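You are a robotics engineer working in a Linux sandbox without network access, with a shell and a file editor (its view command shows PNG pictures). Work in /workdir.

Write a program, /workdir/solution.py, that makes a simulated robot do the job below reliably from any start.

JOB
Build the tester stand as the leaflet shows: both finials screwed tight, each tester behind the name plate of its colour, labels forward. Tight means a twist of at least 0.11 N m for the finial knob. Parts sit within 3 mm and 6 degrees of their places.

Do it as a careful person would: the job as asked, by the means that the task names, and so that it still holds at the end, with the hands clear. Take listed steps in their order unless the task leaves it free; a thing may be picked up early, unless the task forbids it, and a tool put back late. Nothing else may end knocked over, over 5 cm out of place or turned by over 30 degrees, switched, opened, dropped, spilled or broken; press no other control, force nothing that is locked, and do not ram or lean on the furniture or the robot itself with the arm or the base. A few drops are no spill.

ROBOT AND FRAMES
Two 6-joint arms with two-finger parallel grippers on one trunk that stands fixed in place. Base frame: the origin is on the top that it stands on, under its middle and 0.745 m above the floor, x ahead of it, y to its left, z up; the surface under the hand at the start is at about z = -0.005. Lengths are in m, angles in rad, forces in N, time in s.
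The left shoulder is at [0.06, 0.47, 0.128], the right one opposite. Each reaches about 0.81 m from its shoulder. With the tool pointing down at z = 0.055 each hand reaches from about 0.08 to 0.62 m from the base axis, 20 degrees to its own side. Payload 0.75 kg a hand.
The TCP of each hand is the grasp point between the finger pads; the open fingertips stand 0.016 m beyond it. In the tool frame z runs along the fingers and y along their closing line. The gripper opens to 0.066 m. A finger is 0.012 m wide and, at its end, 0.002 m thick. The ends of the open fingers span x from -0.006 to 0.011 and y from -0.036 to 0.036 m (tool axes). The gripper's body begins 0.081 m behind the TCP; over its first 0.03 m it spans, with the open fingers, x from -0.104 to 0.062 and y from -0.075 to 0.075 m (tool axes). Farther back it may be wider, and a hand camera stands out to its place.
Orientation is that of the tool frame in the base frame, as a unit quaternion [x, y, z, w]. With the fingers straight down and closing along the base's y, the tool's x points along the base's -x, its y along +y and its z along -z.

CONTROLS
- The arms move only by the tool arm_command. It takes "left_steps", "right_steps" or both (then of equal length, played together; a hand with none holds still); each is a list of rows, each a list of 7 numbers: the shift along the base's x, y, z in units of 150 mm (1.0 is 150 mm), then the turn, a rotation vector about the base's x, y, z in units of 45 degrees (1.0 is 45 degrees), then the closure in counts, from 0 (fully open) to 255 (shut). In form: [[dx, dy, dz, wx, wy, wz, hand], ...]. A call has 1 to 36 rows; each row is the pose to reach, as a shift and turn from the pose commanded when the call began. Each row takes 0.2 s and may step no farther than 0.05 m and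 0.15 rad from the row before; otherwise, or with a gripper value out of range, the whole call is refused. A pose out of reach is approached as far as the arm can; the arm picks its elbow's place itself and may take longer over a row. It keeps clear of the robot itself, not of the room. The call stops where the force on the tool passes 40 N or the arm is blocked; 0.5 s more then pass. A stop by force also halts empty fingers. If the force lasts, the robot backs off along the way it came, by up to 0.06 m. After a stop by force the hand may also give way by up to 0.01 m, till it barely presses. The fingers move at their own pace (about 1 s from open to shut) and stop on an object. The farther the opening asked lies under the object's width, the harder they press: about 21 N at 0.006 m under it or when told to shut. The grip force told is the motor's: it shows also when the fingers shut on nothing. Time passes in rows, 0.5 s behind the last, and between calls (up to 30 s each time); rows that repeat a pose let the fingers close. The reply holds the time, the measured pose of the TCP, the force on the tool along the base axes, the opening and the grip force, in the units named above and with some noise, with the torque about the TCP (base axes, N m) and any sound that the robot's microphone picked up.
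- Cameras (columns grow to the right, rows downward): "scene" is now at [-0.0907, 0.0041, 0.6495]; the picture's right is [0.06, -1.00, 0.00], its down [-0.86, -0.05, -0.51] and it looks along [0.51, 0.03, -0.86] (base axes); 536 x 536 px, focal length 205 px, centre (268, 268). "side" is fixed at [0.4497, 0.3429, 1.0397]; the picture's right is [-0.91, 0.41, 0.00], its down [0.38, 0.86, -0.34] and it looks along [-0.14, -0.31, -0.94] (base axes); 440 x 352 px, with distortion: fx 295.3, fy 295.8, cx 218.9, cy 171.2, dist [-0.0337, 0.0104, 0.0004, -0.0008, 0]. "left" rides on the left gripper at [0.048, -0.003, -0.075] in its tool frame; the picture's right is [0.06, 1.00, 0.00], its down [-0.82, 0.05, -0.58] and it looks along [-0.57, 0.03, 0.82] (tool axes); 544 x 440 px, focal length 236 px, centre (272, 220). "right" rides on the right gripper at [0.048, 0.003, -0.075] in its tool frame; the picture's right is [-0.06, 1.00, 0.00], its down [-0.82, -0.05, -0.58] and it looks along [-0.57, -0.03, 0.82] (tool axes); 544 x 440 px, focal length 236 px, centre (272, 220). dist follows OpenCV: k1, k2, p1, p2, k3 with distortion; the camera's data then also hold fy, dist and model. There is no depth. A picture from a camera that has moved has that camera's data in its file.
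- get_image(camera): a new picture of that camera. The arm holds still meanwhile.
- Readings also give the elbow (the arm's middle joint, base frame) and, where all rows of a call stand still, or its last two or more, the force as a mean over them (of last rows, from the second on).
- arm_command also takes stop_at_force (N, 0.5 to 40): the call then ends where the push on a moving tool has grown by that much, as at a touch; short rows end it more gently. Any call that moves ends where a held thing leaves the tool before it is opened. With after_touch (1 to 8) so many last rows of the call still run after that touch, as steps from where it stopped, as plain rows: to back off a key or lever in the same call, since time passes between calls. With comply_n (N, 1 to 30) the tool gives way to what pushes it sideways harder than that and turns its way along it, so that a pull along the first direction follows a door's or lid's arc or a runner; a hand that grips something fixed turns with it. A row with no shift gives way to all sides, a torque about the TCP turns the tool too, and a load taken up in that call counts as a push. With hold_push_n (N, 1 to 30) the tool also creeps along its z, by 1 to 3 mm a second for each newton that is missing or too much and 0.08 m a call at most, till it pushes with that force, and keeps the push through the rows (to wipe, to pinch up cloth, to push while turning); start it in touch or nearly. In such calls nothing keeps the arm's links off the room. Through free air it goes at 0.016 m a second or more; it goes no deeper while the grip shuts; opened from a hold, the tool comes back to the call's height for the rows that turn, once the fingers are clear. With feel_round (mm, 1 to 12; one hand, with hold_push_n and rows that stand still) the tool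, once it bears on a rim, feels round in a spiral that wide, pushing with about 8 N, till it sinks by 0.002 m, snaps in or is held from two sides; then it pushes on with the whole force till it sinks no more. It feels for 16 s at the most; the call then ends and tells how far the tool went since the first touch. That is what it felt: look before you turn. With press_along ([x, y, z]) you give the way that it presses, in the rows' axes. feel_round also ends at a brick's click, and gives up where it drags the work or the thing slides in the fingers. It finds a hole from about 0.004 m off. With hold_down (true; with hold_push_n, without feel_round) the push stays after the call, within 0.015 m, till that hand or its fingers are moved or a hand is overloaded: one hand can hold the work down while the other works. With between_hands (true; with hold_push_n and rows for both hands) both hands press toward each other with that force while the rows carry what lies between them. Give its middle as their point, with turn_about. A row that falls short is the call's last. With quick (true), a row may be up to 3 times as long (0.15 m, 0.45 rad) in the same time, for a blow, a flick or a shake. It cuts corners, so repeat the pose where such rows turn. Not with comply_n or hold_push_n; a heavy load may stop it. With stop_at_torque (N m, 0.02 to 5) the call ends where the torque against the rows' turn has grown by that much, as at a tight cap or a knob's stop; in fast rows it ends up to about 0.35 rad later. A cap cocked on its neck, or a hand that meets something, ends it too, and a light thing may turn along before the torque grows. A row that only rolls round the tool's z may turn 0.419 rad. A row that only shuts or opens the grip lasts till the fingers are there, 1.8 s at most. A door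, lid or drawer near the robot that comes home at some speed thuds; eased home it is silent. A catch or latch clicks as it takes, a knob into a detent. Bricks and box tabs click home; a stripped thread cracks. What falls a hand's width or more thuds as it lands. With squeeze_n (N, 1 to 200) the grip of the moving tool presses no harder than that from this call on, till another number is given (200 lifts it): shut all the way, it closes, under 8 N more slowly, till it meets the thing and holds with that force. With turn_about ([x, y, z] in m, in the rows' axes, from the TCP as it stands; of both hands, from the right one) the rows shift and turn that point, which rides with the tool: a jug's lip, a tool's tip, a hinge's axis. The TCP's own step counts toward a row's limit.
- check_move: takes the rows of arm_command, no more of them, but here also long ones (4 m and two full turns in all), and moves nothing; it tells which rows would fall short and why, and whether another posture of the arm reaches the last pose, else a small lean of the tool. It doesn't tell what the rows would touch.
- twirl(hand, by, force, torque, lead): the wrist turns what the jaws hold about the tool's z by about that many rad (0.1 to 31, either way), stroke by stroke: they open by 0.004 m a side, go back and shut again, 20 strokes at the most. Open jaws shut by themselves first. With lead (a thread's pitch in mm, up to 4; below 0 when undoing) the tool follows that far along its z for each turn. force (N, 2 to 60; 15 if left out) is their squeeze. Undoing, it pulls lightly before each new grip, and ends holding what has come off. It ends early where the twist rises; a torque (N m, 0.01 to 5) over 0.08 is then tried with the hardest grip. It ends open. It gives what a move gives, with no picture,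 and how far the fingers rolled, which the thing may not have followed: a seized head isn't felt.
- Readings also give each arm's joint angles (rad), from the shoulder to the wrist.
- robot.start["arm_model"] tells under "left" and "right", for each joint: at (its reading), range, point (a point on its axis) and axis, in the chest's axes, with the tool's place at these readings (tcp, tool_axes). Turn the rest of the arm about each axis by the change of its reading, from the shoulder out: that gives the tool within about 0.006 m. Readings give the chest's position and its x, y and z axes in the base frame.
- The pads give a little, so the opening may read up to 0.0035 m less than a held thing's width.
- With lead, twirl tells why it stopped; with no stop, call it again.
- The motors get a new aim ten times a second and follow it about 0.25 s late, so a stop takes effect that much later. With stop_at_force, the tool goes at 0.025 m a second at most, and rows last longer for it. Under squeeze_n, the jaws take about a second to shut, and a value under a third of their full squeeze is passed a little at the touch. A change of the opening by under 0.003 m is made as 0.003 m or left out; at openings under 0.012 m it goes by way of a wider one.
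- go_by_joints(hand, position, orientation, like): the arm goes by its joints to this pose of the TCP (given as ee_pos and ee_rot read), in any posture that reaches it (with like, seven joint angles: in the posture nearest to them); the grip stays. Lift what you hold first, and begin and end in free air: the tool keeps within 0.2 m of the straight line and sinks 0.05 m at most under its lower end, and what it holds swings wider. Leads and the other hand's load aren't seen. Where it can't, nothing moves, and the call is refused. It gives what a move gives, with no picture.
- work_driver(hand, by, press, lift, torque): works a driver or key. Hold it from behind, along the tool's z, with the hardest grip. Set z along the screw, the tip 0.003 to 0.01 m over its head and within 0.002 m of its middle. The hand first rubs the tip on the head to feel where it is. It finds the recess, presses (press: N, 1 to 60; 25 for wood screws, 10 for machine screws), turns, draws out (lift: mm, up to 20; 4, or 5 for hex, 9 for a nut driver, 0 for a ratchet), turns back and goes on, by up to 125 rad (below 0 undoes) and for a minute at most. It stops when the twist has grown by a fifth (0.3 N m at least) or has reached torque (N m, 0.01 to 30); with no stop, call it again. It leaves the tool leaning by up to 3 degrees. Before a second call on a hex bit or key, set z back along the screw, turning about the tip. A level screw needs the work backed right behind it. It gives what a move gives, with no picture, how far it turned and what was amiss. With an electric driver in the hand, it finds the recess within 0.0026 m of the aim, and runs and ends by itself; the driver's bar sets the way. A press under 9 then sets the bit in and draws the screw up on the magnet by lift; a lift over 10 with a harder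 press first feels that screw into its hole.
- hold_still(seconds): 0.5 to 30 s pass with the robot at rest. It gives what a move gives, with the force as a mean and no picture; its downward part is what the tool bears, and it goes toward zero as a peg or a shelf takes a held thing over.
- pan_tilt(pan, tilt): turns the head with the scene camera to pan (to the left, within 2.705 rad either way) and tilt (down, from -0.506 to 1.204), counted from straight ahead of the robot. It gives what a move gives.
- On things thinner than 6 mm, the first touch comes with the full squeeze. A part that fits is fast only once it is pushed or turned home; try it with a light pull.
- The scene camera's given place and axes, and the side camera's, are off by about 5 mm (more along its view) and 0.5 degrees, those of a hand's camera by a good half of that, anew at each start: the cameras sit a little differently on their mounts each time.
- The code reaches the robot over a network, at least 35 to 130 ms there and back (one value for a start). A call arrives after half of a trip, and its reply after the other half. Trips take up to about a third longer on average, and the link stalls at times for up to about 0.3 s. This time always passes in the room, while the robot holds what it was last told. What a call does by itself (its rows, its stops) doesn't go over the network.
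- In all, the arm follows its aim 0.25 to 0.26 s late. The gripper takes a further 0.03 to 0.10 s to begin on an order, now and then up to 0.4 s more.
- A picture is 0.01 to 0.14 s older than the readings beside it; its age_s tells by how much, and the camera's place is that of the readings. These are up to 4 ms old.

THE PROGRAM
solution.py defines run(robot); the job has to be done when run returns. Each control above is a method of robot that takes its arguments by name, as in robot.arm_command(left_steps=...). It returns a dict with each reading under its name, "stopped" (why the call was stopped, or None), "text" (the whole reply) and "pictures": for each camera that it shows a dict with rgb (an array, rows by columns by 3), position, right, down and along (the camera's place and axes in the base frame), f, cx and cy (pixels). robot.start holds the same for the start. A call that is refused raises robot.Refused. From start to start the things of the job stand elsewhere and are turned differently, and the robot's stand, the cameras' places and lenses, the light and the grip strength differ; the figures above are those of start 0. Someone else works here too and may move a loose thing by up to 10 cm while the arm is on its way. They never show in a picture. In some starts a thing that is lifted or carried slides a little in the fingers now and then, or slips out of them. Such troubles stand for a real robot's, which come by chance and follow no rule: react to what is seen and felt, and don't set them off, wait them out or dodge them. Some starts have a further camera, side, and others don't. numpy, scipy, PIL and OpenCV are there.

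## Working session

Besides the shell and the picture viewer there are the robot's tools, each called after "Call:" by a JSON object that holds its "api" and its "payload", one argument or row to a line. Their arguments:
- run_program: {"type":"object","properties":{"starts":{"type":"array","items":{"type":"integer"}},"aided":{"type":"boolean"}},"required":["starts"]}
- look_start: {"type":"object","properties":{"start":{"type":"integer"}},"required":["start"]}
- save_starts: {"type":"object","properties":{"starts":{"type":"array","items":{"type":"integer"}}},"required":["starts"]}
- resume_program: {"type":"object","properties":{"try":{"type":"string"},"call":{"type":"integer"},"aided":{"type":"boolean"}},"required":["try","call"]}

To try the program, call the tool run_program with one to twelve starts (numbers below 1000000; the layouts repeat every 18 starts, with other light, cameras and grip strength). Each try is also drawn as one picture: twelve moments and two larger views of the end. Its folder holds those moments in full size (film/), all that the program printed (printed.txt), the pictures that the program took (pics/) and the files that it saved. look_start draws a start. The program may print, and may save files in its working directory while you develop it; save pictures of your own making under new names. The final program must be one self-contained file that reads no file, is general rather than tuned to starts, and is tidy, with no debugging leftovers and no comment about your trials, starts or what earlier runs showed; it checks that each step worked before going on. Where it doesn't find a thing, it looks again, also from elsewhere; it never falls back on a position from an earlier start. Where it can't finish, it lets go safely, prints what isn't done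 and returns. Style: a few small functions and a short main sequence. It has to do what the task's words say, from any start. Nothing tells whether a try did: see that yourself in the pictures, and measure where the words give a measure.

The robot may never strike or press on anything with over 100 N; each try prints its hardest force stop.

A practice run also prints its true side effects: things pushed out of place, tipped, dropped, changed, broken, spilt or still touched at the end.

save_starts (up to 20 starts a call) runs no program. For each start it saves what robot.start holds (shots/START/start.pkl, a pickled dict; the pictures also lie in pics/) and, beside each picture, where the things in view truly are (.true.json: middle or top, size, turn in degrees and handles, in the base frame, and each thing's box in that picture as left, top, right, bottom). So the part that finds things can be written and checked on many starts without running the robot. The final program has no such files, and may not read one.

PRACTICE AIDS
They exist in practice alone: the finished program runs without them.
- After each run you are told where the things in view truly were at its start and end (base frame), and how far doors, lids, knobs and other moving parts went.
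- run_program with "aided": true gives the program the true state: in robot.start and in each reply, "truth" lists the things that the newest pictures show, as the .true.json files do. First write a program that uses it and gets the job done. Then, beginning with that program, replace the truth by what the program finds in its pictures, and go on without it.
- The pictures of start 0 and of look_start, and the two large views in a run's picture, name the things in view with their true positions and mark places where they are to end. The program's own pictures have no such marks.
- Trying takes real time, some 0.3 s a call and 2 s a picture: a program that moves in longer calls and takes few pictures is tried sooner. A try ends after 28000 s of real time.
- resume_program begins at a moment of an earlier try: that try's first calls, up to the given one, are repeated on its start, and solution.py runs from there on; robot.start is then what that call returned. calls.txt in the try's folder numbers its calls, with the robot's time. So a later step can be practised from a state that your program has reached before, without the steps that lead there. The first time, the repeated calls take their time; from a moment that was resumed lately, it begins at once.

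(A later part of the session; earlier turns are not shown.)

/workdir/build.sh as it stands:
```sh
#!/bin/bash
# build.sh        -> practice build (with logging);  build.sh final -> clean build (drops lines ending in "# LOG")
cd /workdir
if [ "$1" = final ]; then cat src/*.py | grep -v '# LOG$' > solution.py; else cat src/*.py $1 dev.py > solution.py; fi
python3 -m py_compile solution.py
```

```bash
cd /workdir && ./build.sh && wc -l src/*.py dev.py && cat src/a_*.py src/b_*.py src/c_*.py
```

```text
  156 src/a_geometry.py
   44 src/b_parts.py
  168 src/c_vision.py
   61 src/d_kinematics.py
  176 src/e_arm.py
   80 src/f_cell.py
  129 src/g_finding.py
  105 src/h_survey.py
  135 src/i_planning.py
  171 src/j_handling.py
   14 src/z_main.py
   68 dev.py
 1307 total
"""Builds the counter tester stand of the leaflet with two arms.

Lengths are in mm and poses are 4 x 4 matrices in the base frame. Things are located by fitting
their outlines to the pictures; the arms are calibrated in the same way against the plinth.
"""
from collections import namedtuple
from itertools import product

import cv2
import numpy as np
from numpy.linalg import inv, norm
from scipy.optimize import least_squares
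from scipy.spatial import ConvexHull
from scipy.spatial.distance import cdist
from scipy.spatial.transform import Rotation

RNG = np.random.default_rng(0)
DEG = np.pi / 180


class Trouble(Exception):
    """A step did not work out."""


# ---------------------------------------------------------------- poses

def twist(v):
    """The pose with the shift v[:3] and the rotation vector v[3:]."""
    pose = np.eye(4)
    pose[:3, :3] = cv2.Rodrigues(np.array(v[3:], float))[0]
    pose[:3, 3] = v[:3]
    return pose


def untwist(pose):
    return np.r_[pose[:3, 3], Rotation.from_matrix(pose[:3, :3]).as_rotvec()]


def shift(x=0., y=0., z=0.):
    return twist([x, y, z, 0, 0, 0])


def turn(x=0., y=0., z=0.):
    """A turn about one axis, in degrees."""
    return twist([0, 0, 0, x * DEG, y * DEG, z * DEG])


def apply(pose, points):
    return np.asarray(points) @ pose[:3, :3].T + pose[:3, 3]


def difference(to, start):
    """Shift and rotation vector from one pose to another, in base axes."""
    return np.r_[to[:3, 3] - start[:3, 3], untwist(to @ inv(start))[3:]]


def moved(pose, by):
    """The pose after a shift and a turn about its own origin, in base axes."""
    result = twist(by) @ pose
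    result[:3, 3] = pose[:3, 3] + by[:3]
    return result


def heading(pose):
    return np.arctan2(pose[1, 0], pose[0, 0]) / DEG


def is_upright(pose):
    return pose[2, 2] > 0.95


def unit(v):
    return v / (norm(v, axis=-1, keepdims=True) + 1e-12)


def spread(mm, degrees):
    """How far a pose may be off along and about its three axes."""
    return np.r_[np.broadcast_to(mm, 3), np.broadcast_to(degrees, 3) * DEG] + 1e-5


# ---------------------------------------------------------------- shapes

def box(x, y, z):
    """Corners of a box; each side is given as a range or as a size about zero."""
    return np.array(list(product(*[s if np.ndim(s) else (-s / 2, s / 2) for s in (x, y, z)])), float)


def circle(x, y, z, radius, count=24):
    a = np.arange(count) * 2 * np.pi / count
    return np.c_[x + radius * np.cos(a), y + radius * np.sin(a), np.full(count, z)]


def rectangle(x, y, z, length, width):
    return np.array([(-1, -1, 0), (1, -1, 0), (1, 1, 0), (-1, 1, 0)]) * [length / 2, width / 2, 0] + [x, y, z]


def lathe(*profile):
    return np.vstack([circle(0, 0, z, radius) for radius, z in profile])


def dark_patch(loop, normal=(0, 0, 1)):
    """Edges of a dark patch on a face; the loop runs anticlockwise as seen from outside."""
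    return [(a, b, normal, normal) for a, b in zip(loop, np.roll(loop, -1, axis=0))]


class Shape:
    """Convex pieces, marks on them and inner points (`core`) at which the thing's colour shows.

    An edge is two ends and the normals of its two faces.
    """

    def __init__(self, pieces, core=None, marks=(), sunk=0.):
        edges, self.planes, self.core, self.sunk = [], [], core, sunk
        for points in pieces:
            hull = ConvexHull(points)
            self.planes.append(np.unique(hull.equations.round(4), axis=0))
            normals = hull.equations[:, :3]
            for (face, corner), other in np.ndenumerate(hull.neighbors):
                if face < other and normals[face] @ normals[other] < 0.9999:
                    a, b = points[np.delete(hull.simplices[face], corner)]
                    edges.append((a, b, normals[face], normals[other]))
        self.edges = np.array(edges + list(marks), float)
        self.is_mark = np.arange(len(self.edges)) >= len(edges)
        self.is_sharp = (self.edges[:, 2] * self.edges[:, 3]).sum(1) < 0.3
        points = np.vstack([*pieces] + [np.linspace(a, b, 2 + int(norm(b - a) / 4)) for a, b, *_ in edges])
        self.points = points[np.unique(points // 5, axis=0, return_index=True)[1]]
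        self.middle = (points.min(0) + points.max(0)) / 2
        self.radius = norm(points - self.middle, axis=1).max()

    def distance(self, points):
        """Distance of points from the shape (less than the true one off a corner), negative inside."""
        return np.min([(points @ p[:, :3].T + p[:, 3]).max(1) for p in self.planes], axis=0)

    def hides(self, eye, points, swell):
        """Which points the shape, swollen by so much, hides from the eye."""
        hidden = np.zeros(len(points), bool)
        rays = points - eye
        along = np.clip(rays @ (self.middle - eye) / (rays * rays).sum(1), 0, 1)
        near = norm(eye + rays * along[:, None] - self.middle, axis=1) < self.radius + swell
        for planes in self.planes if near.any() else ():
            rate = rays[near] @ planes[:, :3].T + 1e-9
            meet = (swell - planes[:, :3] @ eye - planes[:, 3]) / rate
            enter, leave = np.where(rate < 0, meet, 0).max(1), np.where(rate > 0, meet, 1).min(1)
            hidden[near] |= enter < leave
        return hidden



def clearance(solids, others, enough):
    """The least gap between two lists of (shape, pose), or `enough` if it is wider."""
    for (a, at), (b, bt) in product(solids, others):
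        if norm(at[:3, :3] @ a.middle + at[:3, 3] - bt[:3, :3] @ b.middle - bt[:3, 3]) < a.radius + b.radius + enough:
            pose = inv(bt) @ at
            if b.distance(apply(pose, [a.middle]))[0] < a.radius + enough:
                enough = min(enough, b.distance(apply(pose, a.points)).min(), a.distance(apply(inv(pose), b.points)).min())
    return enough


# ---------------------------------------------------------------- the parts and the robot's body
# A part's origin is the middle of its foot; its x runs to the right and its front faces -y.

CHAMFER = 1.25


def openings(z, wells, rectangles):
    loops = [circle(x, y, z - CHAMFER, 15.6) for x, y in wells]
    loops += [rectangle(x, y, z - CHAMFER, *size) for x, y, *size in rectangles]
    return [edge for loop in loops for edge in dark_patch(loop)]


PLINTH = Shape([box(260, 176, (0, 32))], sunk=CHAMFER, marks=openings(
    32, [(x, -37) for x in (-75, 0, 75)],
    [(x, -72, 41.1, 3.5) for x in (-75, 0, 75)] + [(x, 70, 18.4, 22.4) for x in (-112, 112)] + [(0, 25, 190.8, 56.8)]))
RISER = Shape([box(190, 56, (0, 36))], box(100, 20, (10, 30)), sunk=CHAMFER, marks=openings(
    36, [(x, 8) for x in (-64, 0, 64)], [(x, -19.5, 41.1, 3.5) for x in (-64, 64)]))
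POST = Shape([box(18, 22, (0, 189)), lathe((3, 189), (3, 197))], box(8, 12, (90, 170)), marks=[
    edge for side in (turn(y=90), turn(z=180) @ turn(y=90))
    for edge in dark_patch(apply(side, rectangle(-152.5, 0, 9, 73, 4)), side[:3, 2])])
HEADER = Shape([box(214, 3, (0, 72))], box(190, 0, (20, 66)))
PLATE = Shape([box(40, 3, (0, 28))], box(33, 0, (14, 25)))
FINIAL = Shape([lathe((11.9, 0), (11.9, 13), (10.25, 16.2), (6.5, 19), (2, 20))], circle(0, 0, 10, 6, 6))
TESTER = Shape([lathe((15, 0), (15, 60.5), (8, 66)), lathe((9, 66), (9, 77)), lathe((5.9, 77), (5.9, 88))],
               box(14, 14, (12, 56)))
CUP = Shape([lathe((15, 0), (15, 54.5)), lathe((10, 54.5), (10, 94))], box(12, 12, (8, 25)))
ROUND = (FINIAL, TESTER, CUP)
LABEL_SPAN = 68  # degrees from the middle of a tester's label to its edges
MATS = {"left": Shape([box(239, 271, (0, 14))]), "right": Shape([box(238, 260, (0, 14))])}
LEAFLET = Shape([apply(turn(x=-30), box(420, 2, (0, 297)))])
TABLE = Shape([box(1216, 792, (-2, 0))])
WALLS = Shape([box((615, 700), 900, (0, 900)), box((-700, -630), 900, (0, 900)), box(1400, (400, 500), (0, 900))])
UNEXPLORED = Shape([box((120, 620), (-400, 400), (0, 200)), box((300, 620), (-560, 0), (0, 200)), box((530, 800), 900, (0, 280))])
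POLE = Shape([lathe((50, -20), (50, 55)), np.vstack([circle(15, 0, 40, 28), circle(-110, 0, 650, 28)])])

FINGER = Shape([np.array([(7.7, 0, 16), (7.7, 2, 16), (-3.5, 0, 12), (-3.5, 2, 12), (13, 0, -10), (-10, 0, -12), (-22, 5, -58),
                          (-24, 24, -54), (22, 8, -67), (27, 31, -52), *box(44, (8, 28), (-81, -80))])])
PALM = Shape([box(48, 150, (-104, -81)), box((-104, -20), 46, (-138, -88)), box((20, 62), 26, (-102, -68)),
              box(56, 68, (-215, -100))])
LOWER_LINK = Shape([box((-320, 25), 64, 56)])
UPPER_LINK = Shape([np.vstack([lathe((28, 100), (28, 320)), box((40, 85), 90, (275, 325))])])
ARM_BASE = Shape([box((-200, 104), 208, (-20, 20)), lathe((95, 20), (85, 80), (50, 160))])

# ---------------------------------------------------------------- pictures

class View:
    """A picture with its camera's pose and the parts of the robot that may be in the way."""

    def __init__(self, picture, pose, screens=()):
        self.pose, self.screens = pose, list(screens)
        self.focal, self.centre = picture["f"], np.array([picture["cx"], picture["cy"]]) - 0.5
        self.rgb = cv2.GaussianBlur(np.asarray(picture["rgb"], np.float32), (0, 0), 0.7)
        self.size = np.array(self.rgb.shape[1::-1])
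        self.tone = np.log(self.rgb + 40)
        dx, dy = (cv2.Sobel(self.tone, -1, *order) / 8 for order in ((1, 0), (0, 1)))
        doubled = np.dstack([(dx * dx - dy * dy).sum(2), (2 * dx * dy).sum(2)])
        doubled /= (dx * dx + dy * dy).sum(2, keepdims=True) + 0.035 ** 2
        self.edge_fields = {blur: cv2.GaussianBlur(doubled, (0, 0), blur) for blur in (0.7, 1.5, 3, 5)}

    def correct(self, pose):
        self.screens = [(shape, pose @ inv(self.pose) @ at) for shape, at in self.screens]
        self.pose = pose

    def project(self, points):
        local = (points - self.pose[:3, 3]) @ self.pose[:3, :3]
        return local[..., :2] / np.maximum(local[..., 2:], 1e-3) * self.focal + self.centre

    def sees(self, points, screens):
        """Which points lie in the picture and behind none of the (shape, pose) screens."""
        pixels = self.project(points)
        seen = ((pixels > 3) & (pixels < self.size - 4)).all(1)
        for shape, pose in self.screens + list(screens):
            back = inv(pose)
            seen[seen] = ~shape.hides(apply(back, self.pose[:3, 3]), apply(back, points[seen]), 1.0)
        return seen

    def colours(self, points):
        """Hue, saturation and brightness at rows of points."""
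        return cv2.split(cv2.cvtColor(sample(self.rgb, self.project(points)) / self.arm.white, cv2.COLOR_RGB2HSV))

    def likeness(self, points, hue):
        """How well each row of points shows this hue, or black if it is None."""
        h, s, v = self.colours(points)
        if hue is None:
            return np.clip((0.4 - v) / 0.15, 0, 1).mean(1)
        return (np.clip(s / 0.3, 0, 1) * np.exp(-(((h - hue + 180) % 360 - 180) / 30) ** 4)).mean(1)


def sample(image, pixels):
    return cv2.remap(image, pixels.astype(np.float32), None, cv2.INTER_LINEAR)


class Outline:
    """Points along the edges that a view shows of a shape, and how a twist in `frame` moves them."""

    def __init__(self, view, shape, pose, frame=None, screens=None, most=500):
        eye = apply(inv(pose), view.pose[:3, 3])
        a, b, one, other = shape.edges.transpose(1, 0, 2)
        facing = np.array([(unit(eye - a) * normal).sum(1) for normal in (one, other)])
        shown = (facing.prod(0) < 0) | (facing.min(0) > 0.2 * shape.is_mark) & (shape.is_mark | shape.is_sharp)
        a, along = a[shown], (b - a)[shown]
        ends = np.r_[0, np.cumsum(norm(unit(a - eye) - unit(a + along - eye), axis=1) * view.focal + 1e-6)]
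        places = np.interp(np.arange(1, ends[-1], max(2.5, ends[-1] / most)), ends, np.arange(len(ends)))
        edge = places.astype(int)
        points = a[edge] + along[edge] * (places - edge)[:, None]
        seen = ~shape.hides(eye, points, -0.2 - shape.sunk)
        if screens is not None:
            seen &= view.sees(apply(pose, points), screens)
        points, edge = points[seen], edge[seen]
        self.view, self.is_mark = view, shape.is_mark[shown][edge]
        self.points = apply(pose, points)
        self.pixels = view.project(self.points)
        self.tangent = unit(view.project(apply(pose, points + 0.01 * unit(along[edge]))) - self.pixels)
        self.normal = self.tangent[:, ::-1] * [-1, 1]
        if frame is not None:
            local = apply(inv(frame), self.points)
            self.motion = np.array([view.project(apply(frame @ twist(step), local)) - self.pixels
                                    for step in np.eye(6) * 1e-5]) / 1e-5

    def agreement(self, pixels, blur):
        """For each set of pixels, how many of the points lie there on an edge of their direction."""
        x, y = self.normal.T
        field = sample(self.view.edge_fields[blur], pixels)
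        return field.reshape(len(pixels), -1) @ np.c_[x * x - y * y, 2 * x * y].ravel().astype(np.float32)

    def measure(self, reach):
        """Per point: its motion across the edge, the offset of the picture's edge, and a weight."""
        steps = np.arange(-reach - 0.5, reach + 0.6, 0.25)
        line = self.pixels[:, None] + self.normal[:, None] * steps[:, None]
        profile = sum(sample(self.view.tone, line + k * self.tangent[:, None]) for k in (-1, 0, 1)) / 3
        level = np.exp(profile)
        rise = (level[:, 4:] - level[:, :-4]) / level.mean(1, keepdims=True)
        strength = norm(rise, axis=2) * (~self.is_mark[:, None] | (rise.sum(2) > 0))
        steps = steps[2:-2]
        peak = (strength * np.exp(-0.5 * (steps / reach) ** 2)).argmax(1)
        top = strength[np.arange(len(peak)), peak]
        crest = np.maximum(strength - 0.6 * top[:, None], 1e-9) * (abs(steps - steps[peak, None]) < 1.3)
        weight = top ** 2 / (top ** 2 + 0.05 ** 2) * (abs(steps[peak]) < reach)
        return (self.motion * self.normal).sum(2).T, crest @ steps / crest.sum(1), weight


class Fit:
    """The pose near a guess at which a shape's edges match the views.

    `slack` tells how far the guess may be off, along and about the axes of `frame`. `quality`
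    is the share of the visible edges that the pictures bear out.
    """

    def __init__(self, shape, guess, views, slack, screens=(), frame=None):
        self.shape, self.guess, self.views, self.slack, self.screens = shape, guess, views, slack, screens
        self.frame = guess if frame is None else frame
        self.offset, self.information = np.zeros(6), np.zeros((6, 6))
        self.move(0)
        if self.count:
            self.search()
        for reach in (3, 2, 2):
            if self.count:
                self.refine(reach)
        self.quality = sum(o.agreement(o.pixels[None], 0.7)[0] for o in self.outlines) / (self.count + 10)

    def move(self, by):
        self.offset = self.offset + by
        frame = self.frame @ twist(self.offset)
        self.pose = frame @ inv(self.frame) @ self.guess
        outlines = [Outline(view, self.shape, self.pose, frame, self.screens) for view in self.views]
        self.outlines = [outline for outline in outlines if len(outline.pixels)]
        self.count = sum(len(outline.pixels) for outline in self.outlines)

    def search(self):
        """Narrows a cloud of random twists down on ever less blurred edges."""
        blur = max(np.median(norm(o.motion.T * self.slack, axis=(0, 2))) for o in self.outlines) / 2
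        mean, scatter = np.zeros(6), np.eye(6)
        for level in [b for b in (5, 5, 3, 3, 1.5) if b < blur] + [1.5, 0.7]:
            cloud = mean + RNG.normal(size=(1500 if level > 2 else 400, 6)) @ np.linalg.cholesky(scatter).T
            score = sum(o.agreement(o.pixels + np.tensordot(cloud * self.slack, o.motion, 1), level)
                        for o in self.outlines)
            best = cloud[np.argsort(-score * np.exp(-0.01 * (cloud ** 2).sum(1)))[:25]]
            mean, scatter = best[:8].mean(0), 1.5 * np.cov(best.T) + 1e-6 * np.eye(6)
        self.move(mean * self.slack)

    def refine(self, reach):
        motion, offset, weight = map(np.concatenate, zip(*[o.measure(reach) for o in self.outlines]))
        step = np.zeros(6)
        for _ in range(5):
            trust = weight / (1 + ((offset - motion @ step) / (reach / 4)) ** 2) / 0.7 ** 2
            self.information = motion.T @ (motion * trust[:, None])
            step = np.linalg.solve(self.information + np.diag(self.slack ** -2.),
                                   motion.T @ (offset * trust) - self.offset / self.slack ** 2)
        self.move(step)



def grid(reach, step):
    """Level shifts out to a reach along x and y."""
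    return np.array(list(product(*[np.arange(-far, far + 1, step) for far in np.broadcast_to(reach, 2)], [0.])))


def sweep(shape, poses, shifts, views, blur, most, screens=(), hues=()):
    """How well the views' edges bear out each pose (rows) after each shift (columns)."""
    middles = np.mean([apply(pose, shape.middle) for pose in poses], axis=0) + shifts
    shown = [(view, view.sees(middles, screens)) for view in views]
    shown = sorted(shown, key=lambda entry: -entry[1].mean() / norm(entry[0].pose[:3, 3] - middles.mean(0)))[:6]
    scores = np.zeros((len(poses), len(shifts)))
    for (view, seen), (score, pose) in product(shown, zip(scores, poses)):
        if seen.any():
            outline = Outline(view, shape, shift(*shifts[seen].mean(0)) @ pose, most=most)
            pixels = view.project(outline.points + (shifts[seen] - shifts[seen].mean(0))[:, None])
            colour = np.prod([0.2 + view.likeness(apply(pose, shape.core) + shifts[seen, None], hue) for hue in hues], axis=0)
            score[seen] += colour * outline.agreement(pixels, blur) / len(outline.points)
    return scores / (1 + sum(seen for _, seen in shown))
```

```bash
cd /workdir && cat src/d_*.py src/e_*.py src/f_*.py
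```

```text
# ---------------------------------------------------------------- kinematics

UPPER_ARM, FOREARM, HAND_LENGTH = (59.6, 0., 300.), 300., 199.7
JOINT_RANGE = np.array([[-3.05, -1.81, 0.04, -3.05, 0.2, -3.05], [3.05, 1.22, 3.1, 3.05, 2.19, 3.05]])
# Usual sizes of an arm's errors: joint zeros, sag, base place, link lengths, camera mount.
ERROR_SIZES = np.r_[0.03, 0.015, 0.02, [0.05] * 3, [2e-5] * 4, [3.] * 3, [1.] * 2, spread(3, 0.3)]


def pointing(azimuth, tilt, roll=0.):
    """A tool that points down, tilted towards an azimuth. Unrolled, its camera looks that way."""
    return turn(z=azimuth) @ turn(y=180 - tilt) @ turn(z=roll)


class Linkage:
    """An arm's geometry: as its motors read it, and with its calibrated errors."""

    def __init__(self, shoulder):
        self.shoulder = np.array(shoulder, float)
        self.errors = np.zeros(len(ERROR_SIZES))

    def chain(self, q, longer=(0, 0)):
        """Frames of the shoulder, elbow, forearm, wrist and tool."""
        shoulder = shift(*self.shoulder) @ turn(z=q[0] / DEG) @ turn(y=q[1] / DEG)
        elbow = shoulder @ twist([*np.add(UPPER_ARM, [0, 0, longer[0]]), 0, q[2] - np.pi / 2, 0])
        forearm = elbow @ twist([FOREARM + longer[1], 0, 0, q[3], 0, 0])
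        wrist = forearm @ turn(y=q[4] / DEG + 90)
        return shoulder, elbow, forearm, wrist, wrist @ twist([0, 0, HAND_LENGTH, 0, 0, q[5]])

    def read_pose(self, q):
        return self.chain(q)[-1]

    def read_joints(self, pose):
        """The joint angles that read as this pose, elbow up; out of reach, the arm is stretched."""
        x, y, z = apply(pose, [0, 0, -HAND_LENGTH]) - self.shoulder
        upper, span = norm(UPPER_ARM), norm([x, y, z])
        crank = np.arctan2(UPPER_ARM[0], UPPER_ARM[2])
        at_shoulder = np.arccos(np.clip((upper ** 2 + span ** 2 - FOREARM ** 2) / (2 * upper * span), -1, 1))
        bend = np.arccos(np.clip((span ** 2 - upper ** 2 - FOREARM ** 2) / (2 * upper * FOREARM), -1, 1))
        q = [np.arctan2(y, x), np.arctan2(np.hypot(x, y), z) - at_shoulder - crank, bend + crank]
        r = turn(y=90 - (q[1] + q[2]) / DEG) @ turn(z=-q[0] / DEG) @ pose
        return np.r_[q, np.arctan2(r[1, 2], -r[2, 2]), np.arccos(np.clip(r[0, 2], -1, 1)), np.arctan2(r[0, 1], -r[0, 0])]

    def true_pose(self, q):
        zeros, sag, base, longer, _ = np.split(self.errors, [6, 10, 13, 15])
        *joints, tool = self.chain(q)
        arms = [(joint[:2, axis], tool[:2, 3] - joint[:2, 3]) for joint, axis in zip(joints, (1, 1, 0, 1))]
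        levers = [axis[1] * out[0] - axis[0] * out[1] for axis, out in arms]
        return shift(*base) @ self.chain(q + zeros + np.r_[0, sag * levers, 0], longer)[-1]

    def joints_for(self, pose, rounds=3):
        """The joint readings at which the tool truly has this pose."""
        wish = pose
        for _ in range(rounds):
            q = self.read_joints(wish) - self.errors[:6]
            wish = moved(wish, difference(pose, self.true_pose(q)))
        return self.read_joints(wish) - self.errors[:6]

    def allows(self, q, margin=0.):
        """Whether the joints are in range, with the elbow well short of straight."""
        return q[2] > 0.5 + 2 * margin and (q > JOINT_RANGE[0] + margin).all() and (q < JOINT_RANGE[1] - margin).all()


# ---------------------------------------------------------------- an arm

OPEN = 66.
TRAVEL_GAP = 25.
FRICTION_LEAD = np.array([5, 11, 9, 1.5, 2, 3]) * 1e-3  # how far each joint trails its aim, rad
CLEAR_SIGHT = np.array([-0.33, 0, 0.94])  # the camera's ray that passes the fingertips, tool axes


def camera_pose(picture):
    axes = Rotation.from_matrix(np.c_[picture["right"], picture["down"], picture["along"]])
    return twist(np.r_[np.multiply(picture["position"], 1000), axes.as_rotvec()])


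def hand_solids(tool, width):
    return [(FINGER, tool @ np.diag([1, side, 1, 1]) @ shift(y=width / 2)) for side in (1, -1)] + [(PALM, tool)]


class Arm:
    """Moves an arm by its true poses, making up for the give and friction of its joints."""

    def __init__(self, cell, side, sign):
        self.cell, self.side, self.sign = cell, side, sign
        self.links = Linkage((60, 470 * sign, 128))
        self.home = self.links.read_joints(shift(290, 420 * sign, 300) @ pointing(0, 5))
        self.mount = inv(self.reading) @ camera_pose(cell.readings["pictures"][side])
        self.aim, self.lead = self.q, np.zeros(6)
        self.opening, self.load, self.grip = OPEN, None, None
        self.white = np.full(3, 180, np.float32)

    @property
    def reading(self):
        place, quaternion = (self.cell.readings[self.side + name] for name in ("_ee_pos", "_ee_rot"))
        return twist(np.r_[np.multiply(place, 1000), Rotation.from_quat(quaternion).as_rotvec()])

    @property
    def q(self):
        return self.links.read_joints(self.reading)

    @property
    def pose(self):
        return self.links.true_pose(self.q)

    @property
    def width(self):
        return 1000 * self.cell.readings[self.side + "_gripper_width"]

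    @property
    def other(self):
        return self.cell.arms[self.sign > 0]

    def camera(self, q):
        return self.links.true_pose(q) @ self.mount @ twist(self.links.errors[-6:])

    def bearing(self, point):
        x, y, _ = point - self.links.shoulder
        return np.arctan2(y, x) / DEG

    def solids(self, q, width=None):
        """The hand, what it holds and the links."""
        tool = self.links.true_pose(q)
        held = [(self.load.shape, tool @ self.grip)] if self.load else []
        upper, _, lower, *_ = self.links.chain(q + self.links.errors[:6])
        return hand_solids(tool, width or self.width) + held + [(LOWER_LINK, lower), (UPPER_LINK, upper)]

    def between(self, a, b, step):
        """Joint angles from a to b, at most `step` apart for the tool."""
        move = difference(self.links.read_pose(b), self.links.read_pose(a))
        count = int(np.ceil(max(norm(move[:3]) / step, norm(move[3:]) / 0.14, abs(b - a).max() / 0.2)))
        stops = np.linspace(a, b, count + 1)
        return [b] if count < 2 else [q for pair in zip(stops, stops[1:]) for q in self.between(*pair, step)]

    def follow(self, path, step=40, rest=2):
        """Goes through a list of joint angles, then stands still for `rest` rows."""
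        aims, last = [self.aim], self.q
        for q in path:
            self.lead = np.clip(self.lead + FRICTION_LEAD * (q - last) / 3e-3, -FRICTION_LEAD, FRICTION_LEAD)
            aims += self.between(aims[-1], q + self.lead, step)
            last = q
        aims = aims[1:] + aims[-1:] * rest
        for chunk in np.array_split(aims, 1 + (len(aims) - 1) // 36):
            start = self.links.read_pose(self.aim)
            moves = [difference(self.links.read_pose(q), start) / np.repeat([150, 45 * DEG], 3) for q in chunk]
            rows = [move.tolist() + [round(255 * (1 - self.opening / OPEN))] for move in moves]
            reply = self.cell.call("arm_command", **{self.side + "_steps": rows})
            self.aim = chunk[-1]
            if reply["stopped"] or "out of reach" in reply["text"]:
                self.aim, self.lead = self.q, np.zeros(6)
            if reply["stopped"]:
                raise Trouble(f"the {self.side} arm was stopped ({reply['stopped']})")

    def trim(self):
        """Notes that the arm is in free air, so that its aim is where it stands."""
        self.aim = self.q + self.lead

    def slide(self, pose, step=15, rest=2):
        """Moves the tool in a straight line."""
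        start = self.pose
        move = difference(pose, start)
        shares = np.linspace(0, 1, 2 + int(norm(move[:3]) / step))[1:]
        self.follow([self.links.joints_for(moved(start, move * share)) for share in shares], rest=rest)

    def settle(self, pose, within=0.5, point=(0, 0, 0)):
        """Corrects the aim in free air till a point of the tool is where this pose puts it.

        The large joints stick, so the last bit is done by leaning the tool about the wrist.
        """
        pivot, wrist = pose @ shift(*point), [0, 0, -HAND_LENGTH]
        for _ in range(7):
            self.trim()
            miss = difference(pivot, self.pose @ shift(*point))
            if (abs(miss) < spread([within, within, 3 * within], [0.5 + within, 0.5 + within, within])).all():
                break
            x, y, _ = apply(self.pose, wrist) - apply(pose, wrist)
            lean = np.array([0, 0, 0, -y, x, 0]) / (apply(pose, wrist)[2] - pivot[2, 3])
            leaning = moved(pivot, lean) @ inv(shift(*point))
            rise = (apply(self.pose, wrist) - apply(leaning, wrist))[2]
            wish = pose if norm(lean) > 0.8 * DEG else shift(z=rise * (abs(rise) < 2.5 * within)) @ leaning
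            self.follow([self.links.joints_for(wish)], step=3)

    def route(self, goal):
        """A way to these joint angles that keeps clear of everything."""
        start, others = self.q, self.cell.obstacles(self)
        ends = [(q, self.cell.gap(self.solids(q), others, TRAVEL_GAP) - 2) for q in (start, goal)]

        def is_clear(q):
            needed = min(TRAVEL_GAP - attempt // 14, *[gap + 60 * norm((q - end)[:3]) for end, gap in ends])
            return self.cell.gap(self.solids(q), others, needed) >= needed

        def raised(q, by):
            q = self.links.read_joints(shift(*by) @ self.links.read_pose(q))
            return np.clip(q, np.maximum(JOINT_RANGE[0] + 0.1, [-9, -9, 0.55, -9, -9, -9]), JOINT_RANGE[1] - 0.1)

        for attempt in range(150):
            lifts = [0, 0, 40 * (attempt % 7)] + RNG.normal(size=(2, 3)) * 6 * (attempt // 7)
            stops = [start] + [raised(q, lift) for q, lift in zip((start, goal), lifts) if attempt] + [goal]
            path = [q for pair in zip(stops, stops[1:]) for q in self.between(*pair, 20)]
            if all(map(is_clear, RNG.permutation(path))):
                return stops[1:]
        raise Trouble(f"no free way for the {self.side} arm")

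    def travel(self, goal):
        stops = [self.q] + self.route(goal)
        path = stops[:1] + [q for pair in zip(stops, stops[1:]) for q in self.between(*pair, 35)]
        self.follow(path[1:-1] + [goal + (path[-2] - goal) * share for share in (0.4, 0.1, 0)], step=48)
        self.trim()

    def park(self):
        if abs(self.q - self.home).max() > 0.1:
            self.travel(self.home)

    def photograph(self):
        picture = self.cell.robot.get_image(camera=self.side)["pictures"][self.side]
        q = self.links.read_joints(camera_pose(picture) @ inv(self.mount))
        fingers = hand_solids(self.links.true_pose(q), self.width)[:2]
        view = View(picture, self.camera(q), fingers + self.other.solids(self.other.q))
        view.arm, view.q = self, q
        return view

    def look_at(self, target, distance, swing=0., tilt=0., roll=0.):
        """A picture of a point from the nearest free stand to the one given."""
        others = self.cell.obstacles(self)
        self.opening = OPEN
        for attempt in range(600):
            far, side, lean, spin = [distance, swing, tilt, roll] + RNG.normal(size=4) * [5, 4, 2, 4] * attempt ** 0.5
            tool = pointing(self.bearing(target) + side, lean, spin)
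            q = self.links.joints_for(shift(*target - apply(tool, self.mount[:3, 3] + far * CLEAR_SIGHT)) @ tool, 0)
            if self.links.allows(q, 0.1) and self.cell.gap(self.solids(q, OPEN), others, TRAVEL_GAP) >= TRAVEL_GAP:
                eye = self.camera(q)[:3, 3]
                sight = [eye, target + 35 * unit(eye - target)]
                if attempt > 300 or not any(shape.hides(apply(inv(pose), eye), apply(inv(pose), sight[1:]), 5)
                                            for shape, pose in others if shape is not UNEXPLORED):
                    self.travel(q)
                    return self.photograph()
        raise Trouble(f"the {self.side} camera cannot get a view")


# ---------------------------------------------------------------- the workplace

HUES = {"amber": 38, "pink": 335, "green": 112, "blue": 208, "purple": 260}
BRASS, WALNUT, BLACK = 43, 20, None
POCKET_DEPTH, SOCKET_DEPTH, GROOVE_DEPTH, SLOT_DEPTH, WELL_DEPTH, STUD_LENGTH = 7, 26, 73, 10, 14, 8
# A pose for a thing, so deep in its holder.
Spot = namedtuple("Spot", "pose depth holder")


class Thing:
    """A part: where it is, and its seat, which lies `depth` deep under a point of its base."""

    def __init__(self, name, shape, hue=None, base=None, at=(0, 0, 0), depth=0):
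        self.name, self.shape, self.hue = name, shape, hue
        self.base, self.at, self.depth = base, at, depth
        self.pose, self.sunk, self.holder = None, 0, None
        self.last_known = (340, -250)

    @property
    def seat(self):
        return Spot(self.base.pose @ shift(*self.at) @ shift(z=-self.depth), self.depth, self.base)

    def lose(self, pose):
        self.pose, self.sunk, self.holder, self.last_known = None, 0, None, pose[:2, 3]


class Cell:
    """The robot and what it knows of the things before it."""

    def __init__(self, robot):
        self.robot, self.readings = robot, robot.start
        self.arms = [Arm(self, "left", 1), Arm(self, "right", -1)]
        plinth = self.plinth = Thing("plinth", PLINTH)
        riser = self.riser = Thing("riser", RISER, WALNUT, plinth, (0, 25, 32), POCKET_DEPTH)
        self.posts = [Thing(f"{side} post", POST, BRASS, plinth, (x, 70, 32), SOCKET_DEPTH)
                      for side, x in (("left", -112), ("right", 112))]
        self.header = Thing("header card", HEADER, BLACK, plinth, (0, 70, 221 - SOCKET_DEPTH), GROOVE_DEPTH)
        self.finials = [Thing(f"finial of the {post.name}", FINIAL, BRASS, post, (0, 0, 197), STUD_LENGTH)
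                        for post in self.posts]
        back, front = {"blue": -64, "purple": 64}, {"amber": -75, "pink": 0, "green": 75}
        self.plates = [Thing(f"{colour} plate", PLATE, HUES[colour], base, (x, y, z), SLOT_DEPTH)
                       for row, base, y, z in ((back, riser, -19.5, 36), (front, plinth, -72, 32))
                       for colour, x in reversed(row.items())]
        self.testers = [Thing(f"{colour} tester", TESTER, HUES[colour], base, (x, y, z), WELL_DEPTH)
                        for row, base, y, z in ((back, riser, 8, 36), (front, plinth, -37, 32))
                        for colour, x in row.items()]
        self.cup = Thing("blotter cup", CUP, BLACK, riser, (0, 8, 36), WELL_DEPTH)
        self.things = [plinth, riser, *self.posts, self.header, *self.finials, *self.plates,
                       self.testers[0], self.cup, *self.testers[1:]]
        self.scenery = [(POLE, shift())] + [(ARM_BASE, shift(*arm.links.shoulder[:2])) for arm in self.arms]
        self.table = 0.

    def call(self, control, **arguments):
        self.readings = getattr(self.robot, control)(**arguments)
        return self.readings

    def solids(self, *but):
        held = [arm.load for arm in self.arms]
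        return self.scenery + [(t.shape, t.pose) for t in self.things if t.pose is not None and t not in (*but, *held)]

    def obstacles(self, arm, *but):
        return self.solids(*but) + arm.other.solids(arm.other.q)

    def gap(self, solids, others, enough):
        lowest = min((shape.points @ pose[2, :3]).min() + pose[2, 3] for shape, pose in solids)
        return clearance(solids, others, min(enough, lowest - self.table))

    def move(self, thing, pose):
        """Notes a thing's new pose; what it holds goes with it."""
        for other in self.things:
            if other.holder is thing:
                self.move(other, pose @ inv(thing.pose) @ other.pose)
        thing.pose = pose

    def overview(self, pan=0.):
        self.call("pan_tilt", pan=pan, tilt=1.0)
        picture = self.robot.get_image(camera="scene")["pictures"]["scene"]
        return View(picture, camera_pose(picture), [solid for arm in self.arms for solid in arm.solids(arm.q)])
```

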